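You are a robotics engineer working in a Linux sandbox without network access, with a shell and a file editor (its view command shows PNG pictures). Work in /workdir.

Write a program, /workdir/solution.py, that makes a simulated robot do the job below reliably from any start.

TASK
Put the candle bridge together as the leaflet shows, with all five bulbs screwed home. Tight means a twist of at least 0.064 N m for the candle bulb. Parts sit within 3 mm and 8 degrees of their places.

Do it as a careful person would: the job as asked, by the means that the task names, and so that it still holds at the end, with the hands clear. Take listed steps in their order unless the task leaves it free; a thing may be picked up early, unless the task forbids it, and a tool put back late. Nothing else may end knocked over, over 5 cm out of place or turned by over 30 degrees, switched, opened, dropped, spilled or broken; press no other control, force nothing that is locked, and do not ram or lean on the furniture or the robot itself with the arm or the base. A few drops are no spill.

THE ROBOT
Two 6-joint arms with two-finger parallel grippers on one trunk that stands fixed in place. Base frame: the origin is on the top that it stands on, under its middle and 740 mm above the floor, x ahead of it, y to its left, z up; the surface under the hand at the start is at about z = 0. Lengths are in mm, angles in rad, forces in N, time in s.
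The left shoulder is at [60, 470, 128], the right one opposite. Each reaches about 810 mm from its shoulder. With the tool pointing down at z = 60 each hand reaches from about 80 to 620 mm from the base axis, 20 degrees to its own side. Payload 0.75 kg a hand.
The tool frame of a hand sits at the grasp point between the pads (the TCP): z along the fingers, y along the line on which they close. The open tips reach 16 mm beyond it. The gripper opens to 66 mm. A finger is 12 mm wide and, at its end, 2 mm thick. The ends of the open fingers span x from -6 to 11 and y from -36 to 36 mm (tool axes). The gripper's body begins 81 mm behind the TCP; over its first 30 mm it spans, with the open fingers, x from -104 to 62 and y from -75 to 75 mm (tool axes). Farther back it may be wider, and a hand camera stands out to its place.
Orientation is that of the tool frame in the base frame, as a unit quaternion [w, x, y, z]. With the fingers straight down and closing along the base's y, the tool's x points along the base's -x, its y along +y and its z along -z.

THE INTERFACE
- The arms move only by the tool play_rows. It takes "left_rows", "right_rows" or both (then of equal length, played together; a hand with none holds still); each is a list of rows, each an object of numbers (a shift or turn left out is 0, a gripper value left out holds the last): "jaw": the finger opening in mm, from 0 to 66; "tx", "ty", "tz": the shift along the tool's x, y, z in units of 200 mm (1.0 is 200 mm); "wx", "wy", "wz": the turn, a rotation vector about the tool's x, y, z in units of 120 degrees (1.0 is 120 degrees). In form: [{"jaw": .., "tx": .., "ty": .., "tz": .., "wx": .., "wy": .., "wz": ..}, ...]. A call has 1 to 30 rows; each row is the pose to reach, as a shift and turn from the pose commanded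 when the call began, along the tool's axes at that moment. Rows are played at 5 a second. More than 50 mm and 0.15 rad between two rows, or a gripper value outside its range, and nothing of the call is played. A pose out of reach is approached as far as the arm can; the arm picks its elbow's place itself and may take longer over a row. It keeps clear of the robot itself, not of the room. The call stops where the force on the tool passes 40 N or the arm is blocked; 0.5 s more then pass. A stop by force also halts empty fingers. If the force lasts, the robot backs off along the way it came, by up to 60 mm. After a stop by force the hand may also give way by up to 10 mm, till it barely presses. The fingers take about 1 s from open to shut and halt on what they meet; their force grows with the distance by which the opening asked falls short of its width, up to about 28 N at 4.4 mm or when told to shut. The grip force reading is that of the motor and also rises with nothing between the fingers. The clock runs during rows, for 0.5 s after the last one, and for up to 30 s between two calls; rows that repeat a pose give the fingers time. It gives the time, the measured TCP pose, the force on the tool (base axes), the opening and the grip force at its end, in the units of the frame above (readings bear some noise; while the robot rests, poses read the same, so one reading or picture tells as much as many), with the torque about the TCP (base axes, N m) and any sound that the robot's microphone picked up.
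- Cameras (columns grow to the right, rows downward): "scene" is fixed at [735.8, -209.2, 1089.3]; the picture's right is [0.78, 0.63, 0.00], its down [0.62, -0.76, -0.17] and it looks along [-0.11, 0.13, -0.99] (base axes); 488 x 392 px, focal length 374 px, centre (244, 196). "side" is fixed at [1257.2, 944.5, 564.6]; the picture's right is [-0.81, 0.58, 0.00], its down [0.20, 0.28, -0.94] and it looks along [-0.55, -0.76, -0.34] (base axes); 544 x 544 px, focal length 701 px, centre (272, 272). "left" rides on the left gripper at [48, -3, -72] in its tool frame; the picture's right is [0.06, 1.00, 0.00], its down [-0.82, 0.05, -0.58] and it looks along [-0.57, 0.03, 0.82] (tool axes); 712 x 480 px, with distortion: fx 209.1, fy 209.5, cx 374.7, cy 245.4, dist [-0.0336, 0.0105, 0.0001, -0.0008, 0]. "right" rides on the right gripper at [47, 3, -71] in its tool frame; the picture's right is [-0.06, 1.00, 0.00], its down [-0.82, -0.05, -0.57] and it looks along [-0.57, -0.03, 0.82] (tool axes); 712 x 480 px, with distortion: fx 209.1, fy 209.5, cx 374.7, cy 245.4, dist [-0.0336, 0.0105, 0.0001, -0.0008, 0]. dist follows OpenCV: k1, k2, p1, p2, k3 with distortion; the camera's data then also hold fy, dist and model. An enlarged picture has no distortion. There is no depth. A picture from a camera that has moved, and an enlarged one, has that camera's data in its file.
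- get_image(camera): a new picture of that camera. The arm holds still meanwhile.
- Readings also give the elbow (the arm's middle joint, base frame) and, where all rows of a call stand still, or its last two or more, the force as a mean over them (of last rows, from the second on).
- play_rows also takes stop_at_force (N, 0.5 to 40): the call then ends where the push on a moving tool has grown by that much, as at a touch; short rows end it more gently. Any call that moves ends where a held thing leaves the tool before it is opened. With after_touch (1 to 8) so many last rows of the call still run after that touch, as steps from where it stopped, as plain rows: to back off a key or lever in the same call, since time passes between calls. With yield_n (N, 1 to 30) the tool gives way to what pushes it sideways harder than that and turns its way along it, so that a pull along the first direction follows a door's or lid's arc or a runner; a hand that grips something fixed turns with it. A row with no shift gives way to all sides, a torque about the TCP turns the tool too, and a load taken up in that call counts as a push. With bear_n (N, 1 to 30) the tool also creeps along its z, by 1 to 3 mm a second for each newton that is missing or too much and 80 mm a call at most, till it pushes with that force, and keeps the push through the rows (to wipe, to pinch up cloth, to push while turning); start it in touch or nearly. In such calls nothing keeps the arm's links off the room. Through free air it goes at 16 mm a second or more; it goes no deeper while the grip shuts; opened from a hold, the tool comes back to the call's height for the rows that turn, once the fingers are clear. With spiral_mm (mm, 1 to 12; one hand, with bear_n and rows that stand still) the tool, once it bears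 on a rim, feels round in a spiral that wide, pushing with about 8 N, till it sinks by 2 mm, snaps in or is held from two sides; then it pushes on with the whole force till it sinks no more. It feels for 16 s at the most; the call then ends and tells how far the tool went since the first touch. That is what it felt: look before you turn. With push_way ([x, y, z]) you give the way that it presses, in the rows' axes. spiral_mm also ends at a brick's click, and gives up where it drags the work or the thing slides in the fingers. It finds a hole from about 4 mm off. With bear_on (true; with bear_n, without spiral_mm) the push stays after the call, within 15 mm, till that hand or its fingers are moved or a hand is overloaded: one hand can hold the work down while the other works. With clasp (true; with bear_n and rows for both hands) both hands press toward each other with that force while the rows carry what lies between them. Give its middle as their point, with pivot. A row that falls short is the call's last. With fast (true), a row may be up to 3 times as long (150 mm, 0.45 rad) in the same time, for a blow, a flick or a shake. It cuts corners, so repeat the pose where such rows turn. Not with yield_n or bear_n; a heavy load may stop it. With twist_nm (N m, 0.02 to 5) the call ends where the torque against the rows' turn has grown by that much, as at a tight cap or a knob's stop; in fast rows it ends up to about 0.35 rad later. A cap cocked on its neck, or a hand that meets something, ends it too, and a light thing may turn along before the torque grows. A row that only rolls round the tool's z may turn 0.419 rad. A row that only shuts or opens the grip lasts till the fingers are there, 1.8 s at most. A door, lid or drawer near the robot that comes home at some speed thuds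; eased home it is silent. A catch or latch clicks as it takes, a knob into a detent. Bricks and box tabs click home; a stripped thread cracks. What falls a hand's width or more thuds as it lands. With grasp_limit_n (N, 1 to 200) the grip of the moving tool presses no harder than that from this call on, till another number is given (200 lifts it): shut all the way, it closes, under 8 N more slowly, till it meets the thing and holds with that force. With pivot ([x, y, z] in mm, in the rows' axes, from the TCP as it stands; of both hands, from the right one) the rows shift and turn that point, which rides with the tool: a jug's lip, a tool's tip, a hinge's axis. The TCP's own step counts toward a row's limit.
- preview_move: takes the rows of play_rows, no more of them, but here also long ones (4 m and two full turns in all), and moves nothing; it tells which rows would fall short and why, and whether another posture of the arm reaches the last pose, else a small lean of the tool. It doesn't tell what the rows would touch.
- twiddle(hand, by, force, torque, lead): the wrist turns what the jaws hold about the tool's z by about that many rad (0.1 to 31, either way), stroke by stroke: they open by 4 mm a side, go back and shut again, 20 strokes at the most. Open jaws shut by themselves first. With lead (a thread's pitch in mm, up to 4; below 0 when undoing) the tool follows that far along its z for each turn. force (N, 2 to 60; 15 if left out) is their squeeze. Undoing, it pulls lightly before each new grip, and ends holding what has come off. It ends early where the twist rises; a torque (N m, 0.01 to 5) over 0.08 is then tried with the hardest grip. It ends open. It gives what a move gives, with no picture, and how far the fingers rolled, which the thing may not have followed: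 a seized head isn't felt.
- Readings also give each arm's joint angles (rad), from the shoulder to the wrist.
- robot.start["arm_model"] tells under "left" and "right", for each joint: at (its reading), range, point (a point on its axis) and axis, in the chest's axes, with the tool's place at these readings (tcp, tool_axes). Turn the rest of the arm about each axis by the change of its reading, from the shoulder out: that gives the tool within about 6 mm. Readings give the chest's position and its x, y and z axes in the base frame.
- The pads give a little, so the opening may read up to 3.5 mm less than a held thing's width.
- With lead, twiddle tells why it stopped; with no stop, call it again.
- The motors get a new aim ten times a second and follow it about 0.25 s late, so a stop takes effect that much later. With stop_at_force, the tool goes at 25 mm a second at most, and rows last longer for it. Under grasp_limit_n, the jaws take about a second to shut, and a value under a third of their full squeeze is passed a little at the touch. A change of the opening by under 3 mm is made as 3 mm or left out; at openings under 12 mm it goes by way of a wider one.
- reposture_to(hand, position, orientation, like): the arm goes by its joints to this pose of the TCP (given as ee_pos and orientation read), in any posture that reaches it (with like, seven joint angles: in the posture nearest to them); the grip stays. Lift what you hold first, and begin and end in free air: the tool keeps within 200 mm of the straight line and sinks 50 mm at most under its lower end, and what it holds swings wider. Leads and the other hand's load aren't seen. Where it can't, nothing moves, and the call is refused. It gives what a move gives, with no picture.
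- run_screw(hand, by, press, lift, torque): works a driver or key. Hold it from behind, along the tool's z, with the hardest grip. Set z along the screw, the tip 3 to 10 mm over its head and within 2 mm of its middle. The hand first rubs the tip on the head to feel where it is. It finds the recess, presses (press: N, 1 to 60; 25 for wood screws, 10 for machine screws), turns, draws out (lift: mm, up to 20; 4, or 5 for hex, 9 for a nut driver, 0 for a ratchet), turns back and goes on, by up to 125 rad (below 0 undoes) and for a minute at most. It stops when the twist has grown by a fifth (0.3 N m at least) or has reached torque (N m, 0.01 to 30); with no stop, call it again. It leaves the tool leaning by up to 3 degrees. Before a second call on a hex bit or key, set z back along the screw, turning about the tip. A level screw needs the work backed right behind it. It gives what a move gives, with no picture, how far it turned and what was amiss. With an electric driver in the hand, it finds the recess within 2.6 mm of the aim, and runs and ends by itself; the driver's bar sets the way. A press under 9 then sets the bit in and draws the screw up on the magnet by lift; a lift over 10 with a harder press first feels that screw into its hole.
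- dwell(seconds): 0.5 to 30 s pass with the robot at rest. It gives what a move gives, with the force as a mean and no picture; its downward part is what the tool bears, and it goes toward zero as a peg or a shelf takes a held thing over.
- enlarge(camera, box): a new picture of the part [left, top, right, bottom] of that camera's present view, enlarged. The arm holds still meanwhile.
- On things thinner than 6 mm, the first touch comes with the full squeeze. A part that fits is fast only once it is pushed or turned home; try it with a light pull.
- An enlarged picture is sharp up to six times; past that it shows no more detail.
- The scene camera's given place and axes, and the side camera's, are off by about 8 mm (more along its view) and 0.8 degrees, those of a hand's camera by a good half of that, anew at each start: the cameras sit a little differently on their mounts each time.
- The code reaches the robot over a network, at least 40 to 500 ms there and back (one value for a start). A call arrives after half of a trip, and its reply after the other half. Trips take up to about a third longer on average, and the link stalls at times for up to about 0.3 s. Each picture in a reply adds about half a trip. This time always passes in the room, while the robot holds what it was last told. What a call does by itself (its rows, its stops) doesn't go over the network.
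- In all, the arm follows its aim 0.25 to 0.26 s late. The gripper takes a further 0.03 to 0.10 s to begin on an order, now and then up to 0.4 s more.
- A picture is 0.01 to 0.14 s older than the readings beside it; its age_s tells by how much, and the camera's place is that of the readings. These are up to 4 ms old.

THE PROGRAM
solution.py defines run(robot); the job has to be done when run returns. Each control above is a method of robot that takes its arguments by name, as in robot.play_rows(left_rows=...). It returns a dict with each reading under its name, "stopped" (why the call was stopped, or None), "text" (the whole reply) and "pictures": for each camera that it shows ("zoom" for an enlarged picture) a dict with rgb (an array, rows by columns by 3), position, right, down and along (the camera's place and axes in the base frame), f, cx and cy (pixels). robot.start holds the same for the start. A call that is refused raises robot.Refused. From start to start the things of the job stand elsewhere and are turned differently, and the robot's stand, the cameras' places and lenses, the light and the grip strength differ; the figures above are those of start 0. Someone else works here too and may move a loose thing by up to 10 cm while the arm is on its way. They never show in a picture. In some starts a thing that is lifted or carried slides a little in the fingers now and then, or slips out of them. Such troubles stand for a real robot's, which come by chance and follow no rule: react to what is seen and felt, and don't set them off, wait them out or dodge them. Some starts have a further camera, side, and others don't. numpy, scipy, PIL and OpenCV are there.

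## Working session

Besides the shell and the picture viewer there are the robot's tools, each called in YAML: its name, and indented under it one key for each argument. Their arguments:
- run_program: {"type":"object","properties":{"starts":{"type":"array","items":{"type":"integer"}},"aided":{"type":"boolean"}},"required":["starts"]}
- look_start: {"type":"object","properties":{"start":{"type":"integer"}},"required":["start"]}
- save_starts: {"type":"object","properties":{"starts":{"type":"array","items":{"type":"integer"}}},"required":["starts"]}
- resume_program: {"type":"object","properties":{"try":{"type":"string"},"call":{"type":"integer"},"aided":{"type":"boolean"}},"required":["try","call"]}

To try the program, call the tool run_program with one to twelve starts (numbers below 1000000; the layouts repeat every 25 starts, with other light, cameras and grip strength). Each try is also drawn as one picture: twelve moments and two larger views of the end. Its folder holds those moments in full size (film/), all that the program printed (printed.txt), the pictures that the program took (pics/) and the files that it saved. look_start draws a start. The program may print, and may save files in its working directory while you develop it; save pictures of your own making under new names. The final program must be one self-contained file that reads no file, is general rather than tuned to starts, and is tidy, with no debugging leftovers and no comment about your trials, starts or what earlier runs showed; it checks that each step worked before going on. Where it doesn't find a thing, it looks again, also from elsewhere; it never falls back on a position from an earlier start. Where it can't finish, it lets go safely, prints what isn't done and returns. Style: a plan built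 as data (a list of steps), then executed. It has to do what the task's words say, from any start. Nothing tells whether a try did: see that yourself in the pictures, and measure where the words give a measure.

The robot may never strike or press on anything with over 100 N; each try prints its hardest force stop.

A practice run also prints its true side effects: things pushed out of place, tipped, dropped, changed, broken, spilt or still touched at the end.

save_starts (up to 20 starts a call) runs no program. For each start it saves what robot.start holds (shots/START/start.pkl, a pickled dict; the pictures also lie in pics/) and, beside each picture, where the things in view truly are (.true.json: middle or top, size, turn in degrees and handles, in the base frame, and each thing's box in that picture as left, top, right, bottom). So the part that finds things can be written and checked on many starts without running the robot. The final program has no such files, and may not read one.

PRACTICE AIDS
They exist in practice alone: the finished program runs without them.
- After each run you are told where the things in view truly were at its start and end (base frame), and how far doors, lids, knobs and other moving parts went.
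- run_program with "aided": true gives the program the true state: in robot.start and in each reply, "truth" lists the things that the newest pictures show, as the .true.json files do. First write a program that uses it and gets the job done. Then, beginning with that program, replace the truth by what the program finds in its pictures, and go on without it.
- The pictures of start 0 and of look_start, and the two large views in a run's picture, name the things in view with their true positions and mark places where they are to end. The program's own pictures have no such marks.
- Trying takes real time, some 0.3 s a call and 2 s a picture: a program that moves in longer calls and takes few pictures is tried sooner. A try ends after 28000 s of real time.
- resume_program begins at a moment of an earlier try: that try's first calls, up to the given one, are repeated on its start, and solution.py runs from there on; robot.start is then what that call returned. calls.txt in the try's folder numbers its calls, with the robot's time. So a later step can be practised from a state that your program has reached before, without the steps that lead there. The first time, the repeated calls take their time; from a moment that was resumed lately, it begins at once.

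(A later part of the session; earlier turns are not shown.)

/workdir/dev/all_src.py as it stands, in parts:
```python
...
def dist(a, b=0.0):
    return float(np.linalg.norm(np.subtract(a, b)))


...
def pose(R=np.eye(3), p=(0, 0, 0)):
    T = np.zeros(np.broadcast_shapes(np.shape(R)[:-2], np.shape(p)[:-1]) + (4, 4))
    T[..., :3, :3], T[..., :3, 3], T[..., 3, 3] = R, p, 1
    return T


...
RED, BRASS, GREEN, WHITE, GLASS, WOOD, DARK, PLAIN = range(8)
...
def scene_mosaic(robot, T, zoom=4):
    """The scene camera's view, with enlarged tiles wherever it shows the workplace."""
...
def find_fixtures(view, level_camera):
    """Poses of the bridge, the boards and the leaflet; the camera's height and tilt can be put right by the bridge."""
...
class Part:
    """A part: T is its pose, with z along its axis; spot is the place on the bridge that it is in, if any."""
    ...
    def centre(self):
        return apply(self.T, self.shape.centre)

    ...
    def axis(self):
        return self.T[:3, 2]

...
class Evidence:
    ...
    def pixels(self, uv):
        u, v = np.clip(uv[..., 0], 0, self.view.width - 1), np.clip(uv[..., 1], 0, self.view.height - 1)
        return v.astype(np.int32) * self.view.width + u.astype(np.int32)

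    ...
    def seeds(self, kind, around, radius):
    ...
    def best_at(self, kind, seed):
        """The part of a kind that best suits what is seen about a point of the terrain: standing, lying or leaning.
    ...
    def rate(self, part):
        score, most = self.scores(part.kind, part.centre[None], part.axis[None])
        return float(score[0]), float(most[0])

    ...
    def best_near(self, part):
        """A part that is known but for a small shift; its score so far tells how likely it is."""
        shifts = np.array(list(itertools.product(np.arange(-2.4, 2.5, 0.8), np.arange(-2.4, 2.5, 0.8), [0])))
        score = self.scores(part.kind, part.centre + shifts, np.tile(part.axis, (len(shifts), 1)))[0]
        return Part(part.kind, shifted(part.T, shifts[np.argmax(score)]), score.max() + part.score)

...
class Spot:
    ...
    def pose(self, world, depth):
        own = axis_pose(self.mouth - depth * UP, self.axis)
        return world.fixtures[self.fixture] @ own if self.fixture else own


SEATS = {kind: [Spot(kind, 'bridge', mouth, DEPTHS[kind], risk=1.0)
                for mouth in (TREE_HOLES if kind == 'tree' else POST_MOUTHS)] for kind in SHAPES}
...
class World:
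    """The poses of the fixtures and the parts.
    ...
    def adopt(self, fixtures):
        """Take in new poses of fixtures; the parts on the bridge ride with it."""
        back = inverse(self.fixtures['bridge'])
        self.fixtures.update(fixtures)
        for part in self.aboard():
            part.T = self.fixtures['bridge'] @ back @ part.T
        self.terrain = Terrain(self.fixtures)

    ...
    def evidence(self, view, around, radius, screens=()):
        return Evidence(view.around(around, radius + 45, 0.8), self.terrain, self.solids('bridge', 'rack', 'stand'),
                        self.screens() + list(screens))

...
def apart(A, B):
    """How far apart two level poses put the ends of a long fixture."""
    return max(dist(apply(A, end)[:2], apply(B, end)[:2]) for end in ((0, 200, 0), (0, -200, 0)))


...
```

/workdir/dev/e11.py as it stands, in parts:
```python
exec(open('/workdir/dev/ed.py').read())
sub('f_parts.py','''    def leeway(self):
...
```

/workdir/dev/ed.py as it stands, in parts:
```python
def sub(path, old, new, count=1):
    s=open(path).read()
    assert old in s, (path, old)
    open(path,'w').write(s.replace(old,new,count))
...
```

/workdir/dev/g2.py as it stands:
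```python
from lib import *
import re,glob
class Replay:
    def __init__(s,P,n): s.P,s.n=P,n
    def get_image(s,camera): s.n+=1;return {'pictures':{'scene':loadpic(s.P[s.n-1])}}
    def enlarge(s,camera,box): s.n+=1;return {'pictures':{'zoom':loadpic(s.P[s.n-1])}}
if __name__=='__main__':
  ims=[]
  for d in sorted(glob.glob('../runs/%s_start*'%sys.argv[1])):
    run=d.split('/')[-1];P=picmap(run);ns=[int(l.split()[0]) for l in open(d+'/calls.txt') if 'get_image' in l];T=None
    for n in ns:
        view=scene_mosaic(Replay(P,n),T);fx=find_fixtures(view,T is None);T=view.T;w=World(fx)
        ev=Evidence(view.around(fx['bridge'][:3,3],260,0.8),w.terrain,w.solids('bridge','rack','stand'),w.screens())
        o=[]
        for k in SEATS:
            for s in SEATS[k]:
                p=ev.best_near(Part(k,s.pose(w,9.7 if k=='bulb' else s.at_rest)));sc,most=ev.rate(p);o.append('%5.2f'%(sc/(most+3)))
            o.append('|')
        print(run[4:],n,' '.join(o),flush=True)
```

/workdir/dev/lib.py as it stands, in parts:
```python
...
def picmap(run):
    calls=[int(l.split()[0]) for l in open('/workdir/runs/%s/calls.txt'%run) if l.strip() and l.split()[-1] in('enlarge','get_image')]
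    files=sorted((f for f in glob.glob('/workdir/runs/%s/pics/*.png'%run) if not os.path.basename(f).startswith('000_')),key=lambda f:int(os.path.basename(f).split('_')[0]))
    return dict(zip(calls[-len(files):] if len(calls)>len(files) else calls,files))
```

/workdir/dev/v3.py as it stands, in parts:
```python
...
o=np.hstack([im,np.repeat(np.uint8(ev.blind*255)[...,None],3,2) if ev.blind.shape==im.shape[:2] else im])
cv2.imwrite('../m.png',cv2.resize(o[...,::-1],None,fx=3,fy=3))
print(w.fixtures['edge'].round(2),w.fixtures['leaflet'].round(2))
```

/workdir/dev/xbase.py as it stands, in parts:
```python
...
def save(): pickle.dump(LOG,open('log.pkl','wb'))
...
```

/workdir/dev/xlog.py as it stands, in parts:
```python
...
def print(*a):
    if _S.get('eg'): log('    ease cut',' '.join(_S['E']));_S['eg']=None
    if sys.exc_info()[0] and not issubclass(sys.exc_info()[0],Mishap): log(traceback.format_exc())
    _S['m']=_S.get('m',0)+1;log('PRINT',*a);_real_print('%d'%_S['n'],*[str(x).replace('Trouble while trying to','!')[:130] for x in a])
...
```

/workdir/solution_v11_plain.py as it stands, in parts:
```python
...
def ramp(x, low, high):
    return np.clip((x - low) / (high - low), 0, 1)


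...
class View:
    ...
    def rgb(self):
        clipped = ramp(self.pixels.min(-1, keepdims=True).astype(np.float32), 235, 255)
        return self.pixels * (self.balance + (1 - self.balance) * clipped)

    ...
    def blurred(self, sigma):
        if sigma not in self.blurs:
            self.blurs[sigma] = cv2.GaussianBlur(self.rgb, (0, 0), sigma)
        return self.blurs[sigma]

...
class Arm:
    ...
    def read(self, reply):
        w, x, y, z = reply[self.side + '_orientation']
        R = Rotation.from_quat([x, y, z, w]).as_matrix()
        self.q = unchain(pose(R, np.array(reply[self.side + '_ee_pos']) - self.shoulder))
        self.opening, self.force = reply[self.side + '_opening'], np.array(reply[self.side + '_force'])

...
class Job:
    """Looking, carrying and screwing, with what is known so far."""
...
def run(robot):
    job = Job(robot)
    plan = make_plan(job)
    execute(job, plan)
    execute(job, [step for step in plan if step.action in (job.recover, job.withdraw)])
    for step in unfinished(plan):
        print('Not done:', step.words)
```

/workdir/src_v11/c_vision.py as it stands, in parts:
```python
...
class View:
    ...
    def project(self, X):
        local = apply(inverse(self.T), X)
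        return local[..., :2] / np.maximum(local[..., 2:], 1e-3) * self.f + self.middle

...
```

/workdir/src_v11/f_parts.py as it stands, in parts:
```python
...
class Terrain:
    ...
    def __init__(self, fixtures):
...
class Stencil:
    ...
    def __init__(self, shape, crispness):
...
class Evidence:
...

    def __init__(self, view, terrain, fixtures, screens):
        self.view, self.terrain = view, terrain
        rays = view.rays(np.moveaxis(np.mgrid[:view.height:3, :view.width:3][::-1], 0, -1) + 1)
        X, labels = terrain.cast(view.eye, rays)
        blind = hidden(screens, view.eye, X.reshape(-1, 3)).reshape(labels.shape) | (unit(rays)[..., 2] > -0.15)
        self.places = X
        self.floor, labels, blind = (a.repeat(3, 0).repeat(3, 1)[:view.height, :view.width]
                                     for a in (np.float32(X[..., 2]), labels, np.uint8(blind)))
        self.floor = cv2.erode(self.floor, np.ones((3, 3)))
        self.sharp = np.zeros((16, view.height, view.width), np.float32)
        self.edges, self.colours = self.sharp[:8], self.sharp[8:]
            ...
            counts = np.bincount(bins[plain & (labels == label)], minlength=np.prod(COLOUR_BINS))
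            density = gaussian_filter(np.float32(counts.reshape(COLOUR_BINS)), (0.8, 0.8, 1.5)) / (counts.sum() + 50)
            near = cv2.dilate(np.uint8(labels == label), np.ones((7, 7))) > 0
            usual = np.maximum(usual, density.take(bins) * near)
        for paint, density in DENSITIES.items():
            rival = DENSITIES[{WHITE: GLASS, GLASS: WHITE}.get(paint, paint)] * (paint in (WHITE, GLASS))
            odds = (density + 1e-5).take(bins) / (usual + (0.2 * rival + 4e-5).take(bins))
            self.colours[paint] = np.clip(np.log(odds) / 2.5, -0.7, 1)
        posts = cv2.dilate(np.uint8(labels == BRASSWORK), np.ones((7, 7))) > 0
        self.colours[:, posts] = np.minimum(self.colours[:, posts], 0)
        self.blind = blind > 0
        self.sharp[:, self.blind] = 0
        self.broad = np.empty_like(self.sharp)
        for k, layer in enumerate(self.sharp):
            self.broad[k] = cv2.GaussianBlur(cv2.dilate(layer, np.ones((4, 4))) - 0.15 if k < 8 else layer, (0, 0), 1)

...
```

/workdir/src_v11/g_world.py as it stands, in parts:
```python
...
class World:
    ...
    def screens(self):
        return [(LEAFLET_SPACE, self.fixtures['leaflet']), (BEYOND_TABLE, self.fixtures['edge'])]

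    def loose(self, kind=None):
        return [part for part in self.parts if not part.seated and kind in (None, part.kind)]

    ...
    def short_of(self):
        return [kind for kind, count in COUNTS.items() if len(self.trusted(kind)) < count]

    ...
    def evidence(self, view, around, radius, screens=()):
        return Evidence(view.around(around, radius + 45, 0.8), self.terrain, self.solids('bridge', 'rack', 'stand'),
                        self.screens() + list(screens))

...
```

View /workdir/m.png

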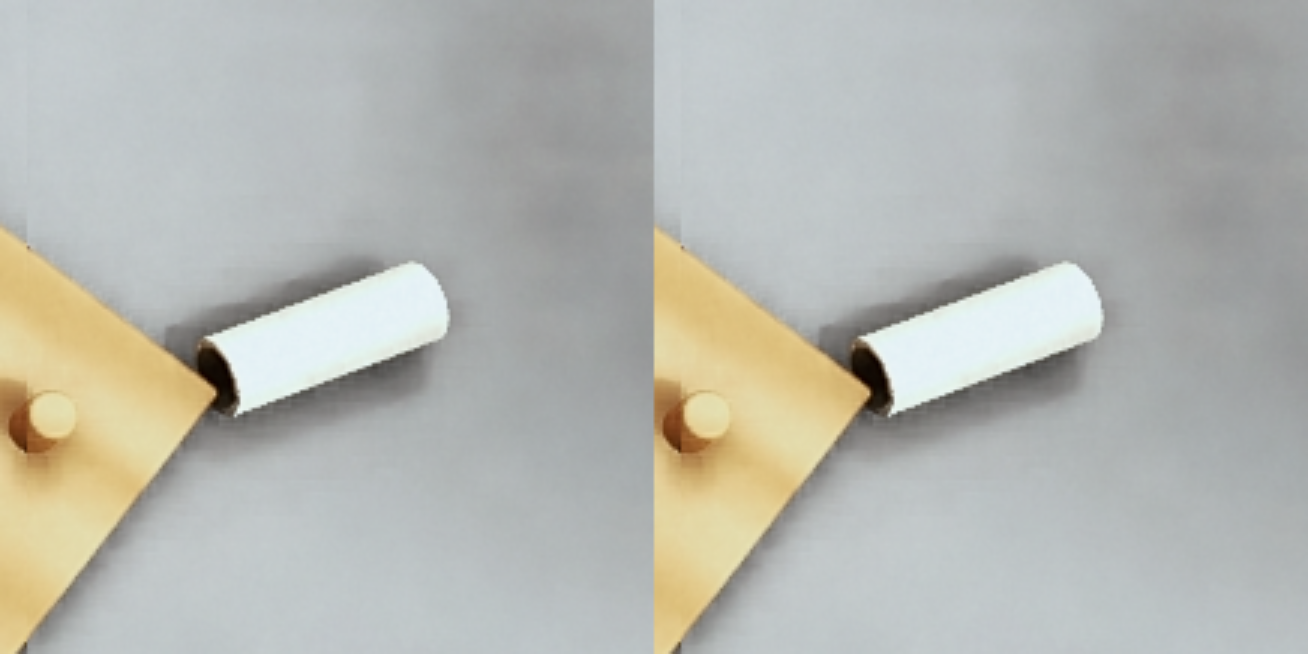

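View /workdir/m1.png

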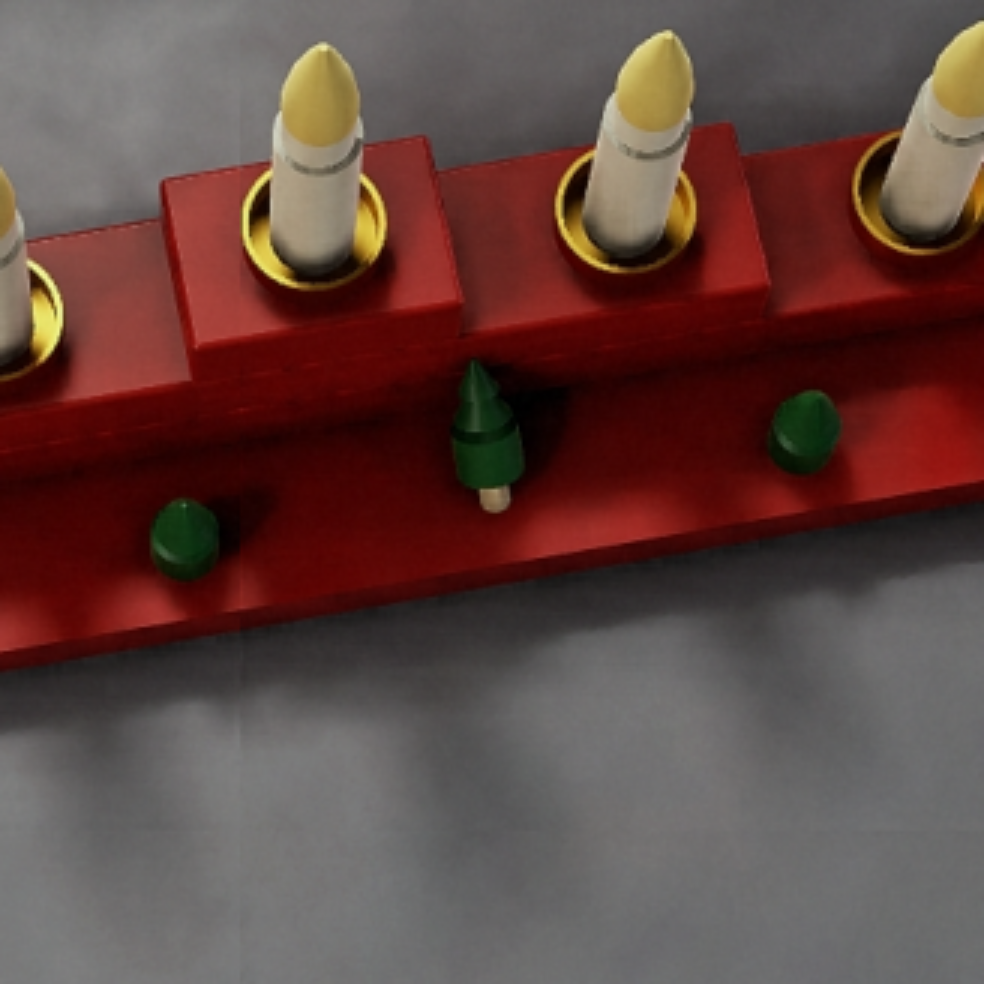

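```bash
cd /workdir; sed -n 1,60p src/f_parts.py; grep -n "def grey_balance" -A22 src/*.py; grep -n "def scene_mosaic" -A28 src/*.py
```

```text
# ---------------------------------------------------------------- finding the loose parts

# Colours are binned by log(red / green), log(blue / green) and log(green).
COLOUR_LOW, COLOUR_STEP = np.float32([-1.4, -2.2, 2.4]), np.float32([0.04, 0.05, 0.16])
COLOUR_BINS = (64, 52, 21)
# Each paint's shades from dark to light in those terms, and how far it strays from them.
SHADES = {
    WHITE: ([(0.22, -0.36, 4.3), (0.1, -0.2, 5.0), (0.04, -0.1, 5.35), (0, -0.02, 5.55)], (0.05, 0.07, 0.2)),
    BRASS: ([(0.8, -1.0, 3.3), (0.48, -1.45, 4.3), (0.27, -1.15, 4.95), (0.12, -0.75, 5.4), (0, -0.2, 5.55)],
            (0.11, 0.25, 0.2)),
    GREEN: ([(-0.5, -0.75, 3.3), (-0.9, -0.87, 4.0), (-0.65, -0.6, 4.8)], (0.25, 0.16, 0.3)),
    GLASS: ([(0.22, -0.75, 4.5), (0.13, -0.63, 5.13), (0.02, -0.35, 5.5)], (0.06, 0.1, 0.2)),
    DARK: ([(0.1, -0.35, 2.8), (0.15, -0.4, 3.6), (0.1, -0.3, 4.5)], (0.15, 0.18, 0.3)),
    WOOD: ([(0.25, -0.55, 4.3), (0.12, -0.35, 5.3)], (0.12, 0.16, 0.3)),
}
SEED_PAINTS = {'tree': GREEN, 'cup': BRASS, 'sleeve': WHITE, 'bulb': GLASS}
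TABLE, RACK, STAND, BASE, BRASSWORK = range(5)


def colour_bins(rgb):
    r, g, b = np.moveaxis(np.log(rgb + 6), -1, 0)
    cells = ((np.stack([r - g, b - g, g], -1) - COLOUR_LOW) / COLOUR_STEP).astype(np.int16)
    return np.ravel_multi_index(np.moveaxis(cells, -1, 0), COLOUR_BINS, mode='clip')


def paint_density(shades, stray):
    cells = (np.indices(COLOUR_BINS).reshape(3, -1).T + 0.5) * COLOUR_STEP + COLOUR_LOW
    line = np.vstack([np.linspace(a, b, 5) for a, b in zip(shades, shades[1:])])
    density = sum(np.exp(-0.5 * (((cells - shade) / stray) ** 2).sum(1)) for shade in line)
    return (density / density.sum()).astype(np.float32)


DENSITIES = {paint: paint_density(*shades) for paint, shades in SHADES.items()}


class Terrain:
    """The height and the kind of the surface over each millimetre of the table, with the fixtures alone."""

    LOW, SIZE = np.array([0.0, -800.0]), (900, 1600)

    def __init__(self, fixtures):
        self.heights, self.labels = np.zeros(self.SIZE, np.int16), np.zeros(self.SIZE, np.uint8)
        for name, label in (('rack', RACK), ('stand', STAND), ('bridge', BASE)):
            for shape, T in placed(FIXTURES[name], fixtures[name]):
                if isinstance(shape, Block) or shape is POST:
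                    corners = apply(T, shape.corners)
                    rim = cv2.convexHull(np.int32((corners[:, :2] - self.LOW)[:, ::-1] * 16 - 8))
                    cv2.fillConvexPoly(self.heights, rim, round(corners[:, 2].max()), shift=4)
                    cv2.fillConvexPoly(self.labels, rim, BRASSWORK if shape is POST else label, shift=4)
        self.least, self.most = cv2.erode(self.heights, np.ones((7, 7))), cv2.dilate(self.heights, np.ones((5, 5)))

    def cells(self, X):
        i = np.clip(X[..., 0] - self.LOW[0], 0, self.SIZE[0] - 1).astype(np.int32)
        return i * self.SIZE[1] + np.clip(X[..., 1] - self.LOW[1], 0, self.SIZE[1] - 1).astype(np.int32)

    def cast(self, eye, rays):
        """Where falling rays first meet the surface, and its kind there."""
        slope = rays / np.minimum(rays[..., 2:], -0.05)
src/c_vision.py:128:def grey_balance(view, screens=()):
src/c_vision.py-129-    """Factors that make the table top, the commonest greyish thing in the workplace, plain grey."""
src/c_vision.py-130-    X = np.mgrid[200:660:5, -550:550:5, 0:1].reshape(3, -1).T + 0.5
src/c_vision.py-131-    uv = view.project(X[~hidden(screens, view.eye, X)])
src/c_vision.py-132-    u, v = uv[view.contains(uv)].astype(int).T
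src/c_vision.py-133-    rgb = view.pixels[v, u] + 1.0
src/c_vision.py-134-    light = rgb.mean(1)
src/c_vision.py-135-    tint = rgb / light[:, None]
src/c_vision.py-136-    centre = np.ones(3)
src/c_vision.py-137-    for reach in (0.2, 0.1, 0.05):
src/c_vision.py-138-        near = (np.abs(tint - centre).max(1) < reach) & (light > 60) & (rgb.max(1) < 250)
src/c_vision.py-139-        if near.sum() > 50:
src/c_vision.py-140-            centre = np.median(tint[near], axis=0)
src/c_vision.py-141-    return np.float32(1 / centre)
src/c_vision.py-142-
src/c_vision.py-143-
src/c_vision.py-144-def distinct(uv, ahead, spacing):
src/c_vision.py-145-    """Which points of some curves to keep so that none counts twice where the curves run together in a picture."""
src/c_vision.py-146-    bins = direction_bins(ahead - uv)
src/c_vision.py-147-    place = (uv @ (1, 1j)) * np.exp(-1j * bins * np.pi / 8)
src/c_vision.py-148-    return np.unique(bins + 8 * (place.real // (0.8 * spacing) + 1000 * (place.imag // 3)), return_index=True)[1]
src/c_vision.py-149-
src/c_vision.py-150-
src/e_scene.py:8:def scene_mosaic(robot, T, zoom=4):
src/e_scene.py-9-    """The scene camera's view, with enlarged tiles wherever it shows the workplace."""
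src/e_scene.py-10-    picture = robot.get_image(camera='scene')['pictures']['scene']
src/e_scene.py-11-    view, tile = view_of(picture, T), np.array(picture['rgb'].shape[1::-1])
src/e_scene.py-12-    uv = view.project(np.mgrid[180:760:25, -620:620:25, 0:61:60].reshape(3, -1).T)
src/e_scene.py-13-    pixels = cv2.resize(picture['rgb'], None, fx=zoom, fy=zoom, interpolation=cv2.INTER_CUBIC)
src/e_scene.py-14-    for corner in np.unique((uv[view.contains(uv, 0)] * zoom // tile).astype(int), axis=0) * tile:
src/e_scene.py-15-        (left, top), (right, bottom) = corner, corner + tile
src/e_scene.py-16-        box = [int(x // zoom) for x in (left, top, right, bottom)]
src/e_scene.py-17-        pixels[top:bottom, left:right] = robot.enlarge(camera='scene', box=box)['pictures']['zoom']['rgb']
src/e_scene.py-18-    return View(pixels, view.f * zoom, (view.middle + 0.5) * zoom - 0.5, view.T, grey_balance(view))
src/e_scene.py-19-
src/e_scene.py-20-
src/e_scene.py-21-def find_face(view, likeness, face, around, reach):
src/e_scene.py-22-    """The level pose, within a reach about a point, at which a flat face best covers what the likeness map marks."""
src/e_scene.py-23-    corner, sides = face[0], face[1:] - face[0]
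src/e_scene.py-24-    sizes = np.linalg.norm(sides, axis=1)
src/e_scene.py-25-    t = np.linspace(0.06, 0.94, 8)
src/e_scene.py-26-
src/e_scene.py-27-    def ring(inset):
src/e_scene.py-28-        low, high = inset / sizes, 1 - inset / sizes
src/e_scene.py-29-        shares = [(a, b) for a in (low[0], high[0]) for b in t] + [(a, b) for b in (low[1], high[1]) for a in t]
src/e_scene.py-30-        return corner + np.array(shares) @ sides
src/e_scene.py-31-
src/e_scene.py-32-    def scores(guesses, inset, blurred):
src/e_scene.py-33-        X = np.vstack([ring(inset), ring(-inset)]) @ np.swapaxes(rot_z(guesses[:, 2]), 1, 2)
src/e_scene.py-34-        uv = view.project(X + guesses[:, None] * (1, 1, 0)).astype(np.float32)
src/e_scene.py-35-        seen = cv2.remap(blurred, uv, None, cv2.INTER_LINEAR, borderValue=0.5)
src/e_scene.py-36-        return seen[:, :32].mean(1) - 0.7 * seen[:, 32:].mean(1)
```

```bash
cd /workdir/dev; nproc; grep -n "balance" ../src/*.py | cut -c1-170; cat > v5.py <<'E'
from lib import *
from g2 import Replay
import glob,os
from multiprocessing import Pool
def one(run):
    d='../runs/'+run;P=picmap(run);ns=[int(l.split()[0]) for l in open(d+'/calls.txt') if 'get_image' in l]
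    v0=scene_mosaic(Replay(P,ns[0]),None)
    view=scene_mosaic(Replay(P,ns[-1]),v0.T)
    fx=find_fixtures(v0,True);w=World(fx)
    f2=find_fixtures(view,False)
    out=[]
    if not f2: return run,'no bridge'
    ap=apart(f2['bridge'],fx['bridge'])
    w.adopt({'bridge':f2['bridge']})
    ev=w.evidence(view,w.fixtures['bridge'][:3,3],215)
    for s in SEATS['tree']:
        b=ev.best_near(Part('tree',s.pose(w,s.at_rest)));a,m=ev.rate(b);out.append((round(a/(m+3),2),int(m)))
    return run,round(ap,1),out
if __name__=='__main__':
    cv2.setNumThreads(1)
    runs=[os.path.basename(r) for r in sorted(glob.glob('../runs/049_*')+glob.glob('../runs/050_*'))]
    with Pool(os.cpu_count()) as p:
        for r in p.imap(one,runs): print(*r,flush=True)
E
OMP_NUM_THREADS=1 OPENBLAS_NUM_THREADS=1 timeout 100 python3 v5.py
```

```text
2
../src/c_vision.py:9:    """For white-balanced colours: how well each one suits each paint, from 0 to 1."""
../src/c_vision.py:47:    def __init__(self, pixels, f, middle, T, balance=(1, 1, 1)):
../src/c_vision.py:50:        self.balance, self.blurs, self.maps = np.float32(balance), {}, {}
../src/c_vision.py:55:        return self.pixels * (self.balance + (1 - self.balance) * clipped)
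../src/c_vision.py:65:        return View(pixels, self.f / shrink, (self.middle - low + 0.5) / shrink - 0.5, self.T, self.balance)
../src/c_vision.py:123:def view_of(picture, T=None, balance=(1, 1, 1)):
../src/c_vision.py:125:    return View(picture['rgb'], picture['f'], middle, camera_pose(picture) if T is None else T, balance)
../src/c_vision.py:128:def grey_balance(view, screens=()):
../src/d_arm.py:85:        self.balance = np.ones(3)
../src/d_arm.py:162:        return view_of(picture, self.camera, self.balance)
../src/e_scene.py:18:    return View(pixels, view.f * zoom, (view.middle + 0.5) * zoom - 0.5, view.T, grey_balance(view))
../src/i_job.py:171:                view.balance = arm.balance = grey_balance(view, known)
049_start601 22.1 [(0.38, 26), (0.36, 26), (0.39, 26), (0.52, 27)]
049_start602 11.4 [(0.41, 26), (0.36, 26), (0.14, 26), (0.14, 26)]
multiprocessing.pool.RemoteTraceback: 
"""
Traceback (most recent call last):
  File "/workdir/dev/v5.py", line 8, in one
    view=scene_mosaic(Replay(P,ns[-1]),v0.T)
  File "/workdir/dev/all_src.py", line 943, in scene_mosaic
    pixels[top:bottom, left:right] = robot.enlarge(camera='scene', box=box)['pictures']['zoom']['rgb']
                                     ~~~~~~~~~~~~~^^^^^^^^^^^^^^^^^^^^^^^^^
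  File "/workdir/dev/g2.py", line 6, in enlarge
    def enlarge(s,camera,box): s.n+=1;return {'pictures':{'zoom':loadpic(s.P[s.n-1])}}
                                                                         ~~~^^^^^^^
KeyError: 1197
"""

The above exception was the direct cause of the following exception:

Traceback (most recent call last):
  File "/workdir/dev/v5.py", line 23, in <module>
    for r in p.imap(one,runs): print(*r,flush=True)
             ~~~~~~^^^^^^^^^^
KeyError: 1197
```

```bash
cd /workdir/dev; cat > v6.py <<'E'
from lib import *
from g2 import Replay
P=picmap('050_start700')
view=scene_mosaic(Replay(P,818),None)
print('balance',view.balance)
for X in ((343,-435,20.),(335,-432,20.),(352,-440,20.),(400,-480,0.)):
    u,v=view.project(np.array(X)).astype(int);px=view.pixels[v,u];rgb=px*view.balance;r,g,b=np.log(rgb+6);print(X,px,rgb,round(r-g,3),round(b-g,3),round(g,2))
import PIL.Image as I
ims=[I.open(f'../runs/050_start709/film/{n}') for n in ('05_527s.png','06_765s.png','07_960s.png','08_1183s.png','09_1547s.png','10_1905s.png')]
print(ims[0].size);W,H=ims[0].size
c=[np.array(i.convert('RGB').crop((int(W*.42),int(H*.28),int(W*.72),int(H*.5))).resize((600,352),I.LANCZOS)) for i in ims]
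I.fromarray(np.vstack([np.hstack(c[:3]),np.hstack(c[3:])])).save('../m2.png')
E
timeout 100 python3 v6.py; grep -n "def blurred" -B3 -A14 ../src/c_vision.py; grep -n "def rgb" -B3 -A8 ../src/c_vision.py
```

```text
balance [0.95 1.01 1.04]
(343, -435, 20.0) [240 241 240] [228.91 244.03 249.23] -0.062 0.021 5.52
(335, -432, 20.0) [240 235 221] [228.91 237.96 229.5 ] -0.038 -0.035 5.5
(352, -440, 20.0) [241 240 228] [229.86 243.02 236.77] -0.054 -0.025 5.52
(400, -480, 0.0) [199 193 191] [189.8  195.43 198.35] -0.028 0.014 5.31
(640, 400)
100-        J[:, :, 2] = -local[:, :2] / local[:, 2:]
101-        return J * (self.f / local[:, 2])[:, None, None] @ self.T[:3, :3].T
102-
103:    def blurred(self, sigma):
104-        if sigma not in self.blurs:
105-            self.blurs[sigma] = cv2.GaussianBlur(self.rgb, (0, 0), sigma)
106-        return self.blurs[sigma]
107-
108-    def edge_maps(self, shrink):
109-        """Edge strength in eight directions, and paint likeness, on a picture shrunk by a whole number."""
110-        if shrink not in self.maps:
111-            h, w = self.height // shrink, self.width // shrink
112-            small = cv2.resize(self.rgb[:h * shrink, :w * shrink], (w, h), interpolation=cv2.INTER_AREA)
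113-            small = cv2.GaussianBlur(small, (0, 0), 0.6)
114-            self.maps[shrink] = directed_edges(small), paint_likeness(small)
115-        return self.maps[shrink]
116-
117-
50-        self.balance, self.blurs, self.maps = np.float32(balance), {}, {}
51-
52-    @property
53:    def rgb(self):
54-        clipped = ramp(self.pixels.min(-1, keepdims=True).astype(np.float32), 235, 255)
55-        return self.pixels * (self.balance + (1 - self.balance) * clipped)
56-
57-    def part(self, low, high, shrink=1.0):
58-        """The part of the view between two corners, shrunk."""
59-        size = np.array([self.width, self.height])
60-        low = np.clip(low, 0, size - 16 * shrink).astype(int)
61-        high = np.clip(high, low + 16 * shrink, size).astype(int)
```

View /workdir/m2.png

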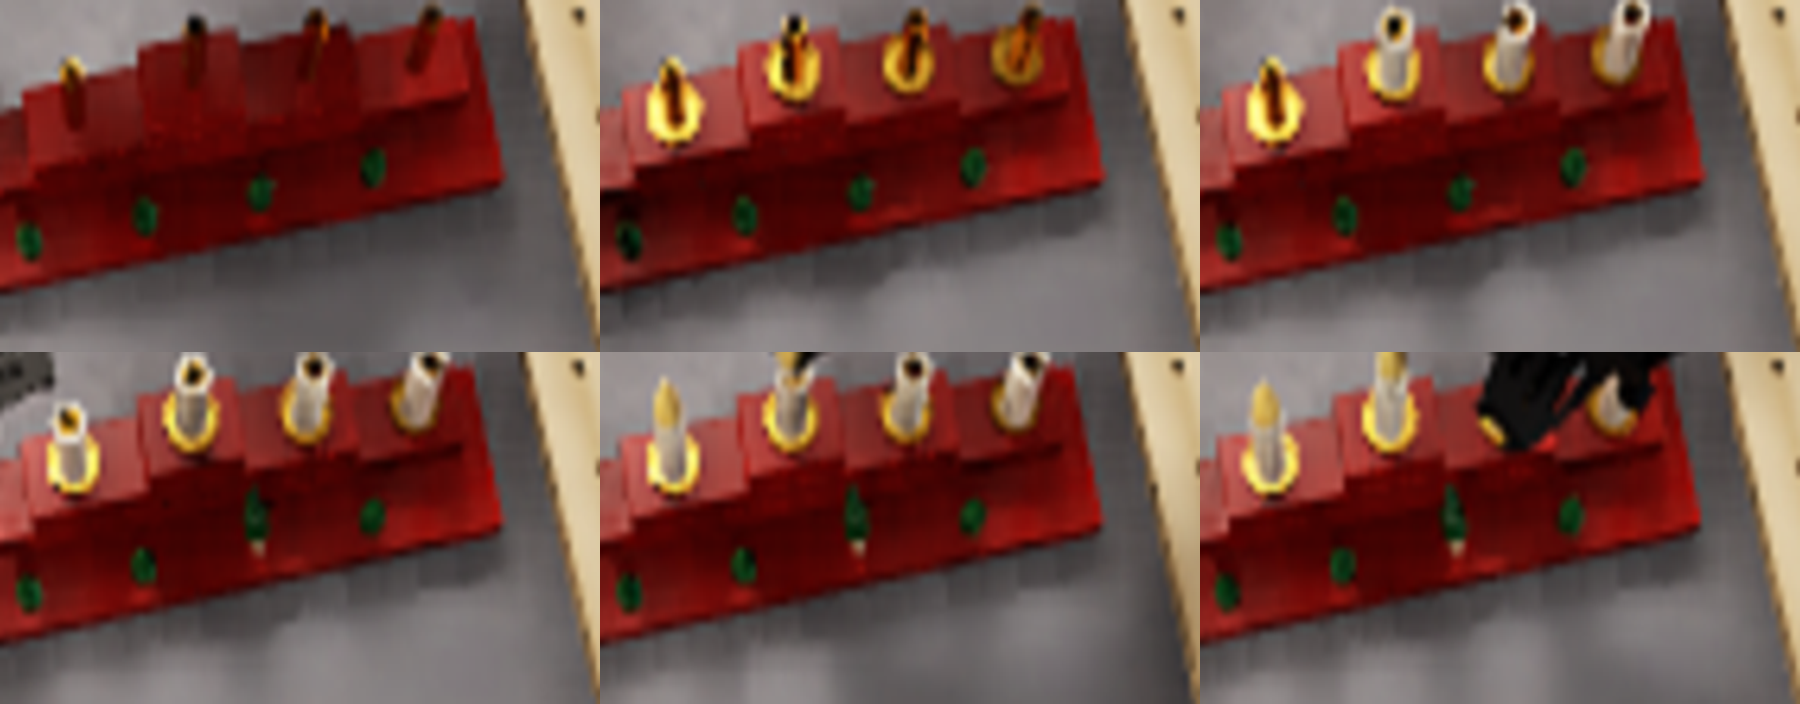

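```bash
cd /workdir/dev; cat > v7.py <<'E'
from lib import *
import all_src as A
from g2 import Replay
P=picmap('050_start700')
view=scene_mosaic(Replay(P,818),None)
fx=find_fixtures(scene_mosaic(Replay(P,3),None),True);w=World(fx)
at=np.array([343,-435,10.])
def test(tag):
  for c,rad in ((np.array([380,-540,0.]),170),(fx['rack'][:3,3]-(40,0,0),250)):
    ev=w.evidence(view,c,rad)
    u,v=ev.view.project(at+(0,0,8)).astype(int)
    print(tag,'white',ev.colours[WHITE][v-6:v+7,u-6:u+7].mean().round(2),'blind',ev.blind[v,u],'scale',round(ev.view.f/dist(c,ev.view.eye),2),'seeds',[s.round() for s in ev.seeds('sleeve',c,rad+15) if dist(s,at)<60])
    p=ev.best_at('sleeve',at*(1,1,0));print('   ',p and (p.centre.round(),p.axis.round(2),round(p.score,1),ev.rate(p)))
  return ev,u,v
ev,u,v=test('now')
o=np.hstack([np.uint8(np.clip(ev.view.rgb,0,255))[v-100:v+100,u-100:u+100]]+[np.repeat(np.uint8(np.clip(a[v-100:v+100,u-100:u+100]*127+127,0,255))[...,None],3,2) for a in (ev.colours[WHITE],ev.edges.max(0))])
cv2.imwrite('../m.png',cv2.resize(o[...,::-1],None,fx=2,fy=2))
E
timeout 100 python3 v7.py
```

```text
now white -0.68 blind False scale 1.11 seeds []
    (array([ 344., -440.,   11.]), array([0.49, 0.87, 0.  ]), np.float64(10.5), (10.5306396484375, 61.23508834838867))
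now white -0.68 blind False scale 1.2 seeds []
    (array([ 344., -440.,   11.]), array([0.49, 0.87, 0.  ]), np.float64(9.2), (9.16612434387207, 61.23508834838867))
```

View /workdir/m.png

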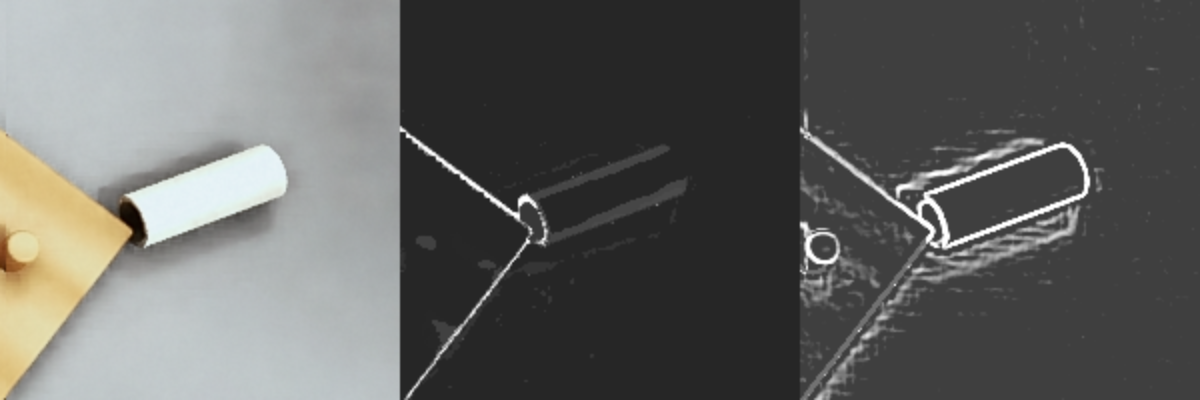

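```bash
cd /workdir/src; cat > ../dev/e12.py <<'E'
exec(open('/workdir/dev/ed.py').read())
sub('f_parts.py','''def paint_density(''','''def glare(rgb):
    """From -1 to 1: how far a pixel is overexposed and outshines its surroundings, as white does on a bright table."""
    light = rgb.min(-1)
    rise = cv2.morphologyEx(light, cv2.MORPH_TOPHAT, np.ones((41, 41)))
    return 2 * ramp(light, 200, 220) * ramp(rise, 12, 30) - 1


def paint_density(''')
sub('f_parts.py','''    def __init__(self, view, terrain, fixtures, screens):
        self.view, self.terrain = view, terrain
''','''    def __init__(self, view, terrain, fixtures, screens, glare_counts):
        self.view, self.terrain = view, terrain
''')
sub('f_parts.py','''        posts = cv2.dilate(''','''        if glare_counts:
            self.colours[WHITE] = np.maximum(self.colours[WHITE], glare(view.blurred(0.6)))
        posts = cv2.dilate(''')
sub('g_world.py','''self.screens() + list(screens))''','''self.screens() + list(screens), 'sleeve' in self.short_of())''')
E
python3 ../dev/e12.py; grep -n "Evidence(" *.py; cd ../dev; python3 build.py; python3 lint.py; cp ../solution.py ../solution_v12_plain.py; cp ../solution_v11_plain.py ../solution.py
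cat > v8.py <<'E'
import sys,importlib.util,pickle,numpy as np,glob,os,cv2
from lib import picmap
from g2 import Replay
from multiprocessing import Pool
def load(p):
    sp=importlib.util.spec_from_file_location('s',p);S=importlib.util.module_from_spec(sp);sp.loader.exec_module(S);return S
N=load('/workdir/solution_v12_plain.py');O=load('/workdir/solution_v11_plain.py')
def survey(S,P,n,lay):
    r=Replay(P,n);r.start=pickle.load(open('../shots/%d/start.pkl'%lay,'rb'))
    job=S.Job(r);job.parked=set(job.arms);job.survey();return job
def one(run):
    d='../runs/'+run;P=picmap(run);ns=[int(l.split()[0]) for l in open(d+'/calls.txt') if 'get_image' in l]
    lay=int(run.split('start')[1])%25
    a=survey(O,P,ns[0],lay);b=survey(N,P,ns[0],lay)
    def diff(x,y): return [(p.kind,p.centre.round().tolist(),round(float(p.share),2)) for p in x.world.parts if not any(q.kind==p.kind and np.linalg.norm(q.centre-p.centre)<3 and abs(q.axis@p.axis)>0.98 for q in y.world.parts)]
    return run,[len(b.world.loose(k)) for k in N.COUNTS],'old only',diff(a,b),'new only',diff(b,a),'min sleeve share',[round(float(min(p.share for p in j.world.loose('sleeve'))),2) for j in (a,b)]
if __name__=='__main__':
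    cv2.setNumThreads(1)
    runs=[os.path.basename(r) for g in sys.argv[1:] for r in sorted(glob.glob('../runs/'+g))]
    with Pool(2) as p:
        for r in p.imap(one,runs): print(*r,flush=True)
E
OMP_NUM_THREADS=1 OPENBLAS_NUM_THREADS=1 timeout 170 python3 v8.py '050_*' '049_*'
```

```text
g_world.py:87:        return Evidence(view.around(around, radius + 45, 0.8), self.terrain, self.solids('bridge', 'rack', 'stand'),
2713 lines
unused arg hides eye
unused arg outline eye
050_start615 [4, 5, 5, 5] old only [] new only [] min sleeve share [0.65, 0.65]
050_start700 [4, 5, 5, 5] old only [('sleeve', [480.0, -220.0, 27.0], 0.37)] new only [('sleeve', [345.0, -435.0, 11.0], 0.87), ('sleeve', [481.0, -219.0, 30.0], 0.67)] min sleeve share [0.37, 0.55]
050_start703 [4, 5, 5, 5] old only [] new only [] min sleeve share [0.66, 0.66]
050_start705 [4, 5, 5, 5] old only [] new only [] min sleeve share [0.52, 0.56]
050_start706 [4, 5, 5, 5] old only [] new only [] min sleeve share [0.6, 0.61]
050_start709 [4, 5, 5, 5] old only [] new only [] min sleeve share [0.72, 0.73]
050_start712 [4, 5, 5, 5] old only [] new only [] min sleeve share [0.59, 0.6]
050_start714 [4, 5, 5, 5] old only [] new only [] min sleeve share [0.64, 0.71]
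050_start715 [4, 5, 5, 5] old only [] new only [] min sleeve share [0.56, 0.64]
050_start719 [4, 5, 5, 5] old only [] new only [] min sleeve share [0.67, 0.67]
050_start722 [4, 5, 5, 5] old only [] new only [] min sleeve share [0.65, 0.65]
050_start723 [4, 5, 5, 5] old only [] new only [] min sleeve share [0.43, 0.43]
049_start601 [4, 5, 5, 5] old only [] new only [] min sleeve share [0.7, 0.7]
049_start602 [4, 5, 5, 5] old only [] new only [] min sleeve share [0.72, 0.72]
049_start603 [4, 5, 5, 5] old only [] new only [] min sleeve share [0.45, 0.69]
049_start604 [4, 5, 5, 5] old only [] new only [] min sleeve share [0.7, 0.7]
049_start607 [4, 5, 5, 5] old only [] new only [] min sleeve share [0.71, 0.71]
049_start608 [4, 5, 5, 5] old only [] new only [] min sleeve share [0.68, 0.7]
049_start610 [4, 5, 5, 5] old only [] new only [] min sleeve share [0.63, 0.63]
049_start611 [4, 5, 5, 4] old only [] new only [] min sleeve share [0.68, 0.7]
049_start614 [4, 5, 5, 5] old only [] new only [] min sleeve share [0.71, 0.74]
049_start615 [4, 5, 5, 5] old only [] new only [] min sleeve share [0.65, 0.65]
049_start620 [4, 5, 5, 5] old only [] new only [] min sleeve share [0.73, 0.73]
049_start621 [4, 5, 5, 5] old only [] new only [] min sleeve share [0.45, 0.45]
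```

```bash
cd /workdir/dev; python3 - <<'E'
s=open('v5.py').read()
s=s.replace("    view=scene_mosaic(Replay(P,ns[-1]),v0.T)\n","    try: view=scene_mosaic(Replay(P,ns[-1]),v0.T)\n    except KeyError: return run,'no pics'\n")
s=s.replace("glob.glob('../runs/049_*')","glob.glob('../runs/048_*')+glob.glob('../runs/049_*')")
s=s.replace("    w.adopt({'bridge':f2['bridge']})\n","    w.adopt({'bridge':f2['bridge']})\n    w.parts=[Part('sleeve',pose(p=(0,0,0)))]*5\n")
s=s.replace("out.append((round(a/(m+3),2),int(m)))","out.append(round(a/(m+3),2))")
open('v5.py','w').write(s)
E
OMP_NUM_THREADS=1 OPENBLAS_NUM_THREADS=1 timeout 150 python3 v5.py
```

```text
048_start500 3.5 [0.44, 0.51, 0.49, 0.47]
048_start505 6.8 [0.45, 0.42, 0.39, 0.43]
048_start506 3.0 [0.34, 0.43, 0.39, 0.36]
048_start509 8.8 [0.46, 0.39, 0.19, 0.21]
048_start512 6.8 [0.41, 0.45, 0.39, 0.45]
048_start513 3.5 [0.37, 0.39, 0.38, 0.42]
048_start516 9.0 [0.41, 0.39, 0.41, 0.46]
048_start517 6.6 [0.51, 0.49, 0.43, 0.47]
048_start518 2.9 [0.49, 0.44, 0.39, 0.4]
048_start519 1.8 [0.48, 0.46, 0.4, 0.43]
048_start522 13.3 [0.44, 0.48, 0.32, 0.23]
048_start524 no pics
049_start601 22.1 [0.38, 0.36, 0.39, 0.52]
049_start602 11.4 [0.41, 0.36, 0.14, 0.14]
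049_start603 no pics
049_start604 5.1 [0.4, 0.43, 0.38, 0.5]
049_start607 12.5 [0.5, 0.51, 0.5, 0.48]
049_start608 7.7 [0.43, 0.4, 0.34, 0.4]
049_start610 no pics
049_start611 4.2 [0.44, 0.49, 0.45, 0.41]
049_start614 3.3 [0.45, 0.42, 0.45, 0.48]
049_start615 3.0 [-0.46, -0.52, -0.52, -0.49]
049_start620 8.3 [0.42, 0.41, 0.41, 0.43]
049_start621 7.4 [0.37, 0.36, 0.45, 0.22]
050_start615 4.8 [0.47, 0.44, 0.43, 0.49]
050_start700 1.1 [0.43, 0.39, 0.42, 0.47]
050_start703 1.8 [0.41, 0.39, 0.38, 0.42]
050_start705 6.0 [0.49, 0.4, 0.32, 0.43]
050_start706 6.4 [0.48, 0.32, 0.26, 0.42]
050_start709 11.2 [0.44, 0.46, 0.09, 0.16]
050_start712 7.4 [0.39, 0.41, 0.4, 0.21]
050_start714 3.3 [0.44, 0.4, 0.39, 0.47]
050_start715 1.7 [0.37, 0.43, 0.45, 0.49]
050_start719 5.1 [0.45, 0.43, 0.37, 0.41]
050_start722 4.3 [0.43, 0.43, 0.42, 0.46]
050_start723 1.4 [0.5, 0.47, 0.46, 0.5]
```

```bash
cd /workdir/runs; for d in 050_*; do echo $d $(stat -c %y $d/pics/000_scene.png $d/calls.txt $d/film.png | cut -c12-19); done; for n in 040 041 042 043 044 045 046 047 048 049 050; do echo $n $(ls -d ${n}_* | wc -l) $(stat -c %y ${n}_*/film.png | sort | tail -1 | cut -c9-19) $(cat ${n}_*/calls.txt | wc -l) $(stat -c %y ${n}_*/solution.py | sort | head -1 | cut -c9-19); done
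```

```text
050_start615 00:00:00 00:00:00 00:00:00
050_start700 00:00:00 00:00:00 00:00:00
050_start703 00:00:00 00:00:00 00:00:00
050_start705 00:00:00 00:00:00 00:00:00
050_start706 00:00:00 00:00:00 00:00:00
050_start709 00:00:00 00:00:00 00:00:00
050_start712 00:00:00 00:00:00 00:00:00
050_start714 00:00:00 00:00:00 00:00:00
050_start715 00:00:00 00:00:00 00:00:00
050_start719 00:00:00 00:00:00 00:00:00
050_start722 00:00:00 00:00:00 00:00:00
050_start723 00:00:00 00:00:00 00:00:00
040 1 01 00:00:00 864 24 19:42:35
041 1 01 00:00:00 1618 24 19:45:16
042 1 01 00:00:00 1458 24 20:05:05
043 1 01 00:00:00 1483 24 20:32:40
044 12 01 00:00:00 16027 24 21:23:45
045 6 01 00:00:00 2461 24 22:31:39
046 4 01 00:00:00 3443 24 22:51:10
047 12 01 00:00:00 17073 24 23:50:15
048 12 01 00:00:00 16241 25 01:20:18
049 12 01 00:00:00 15345 25 02:40:45
050 12 01 00:00:00 16244 25 03:54:12
```

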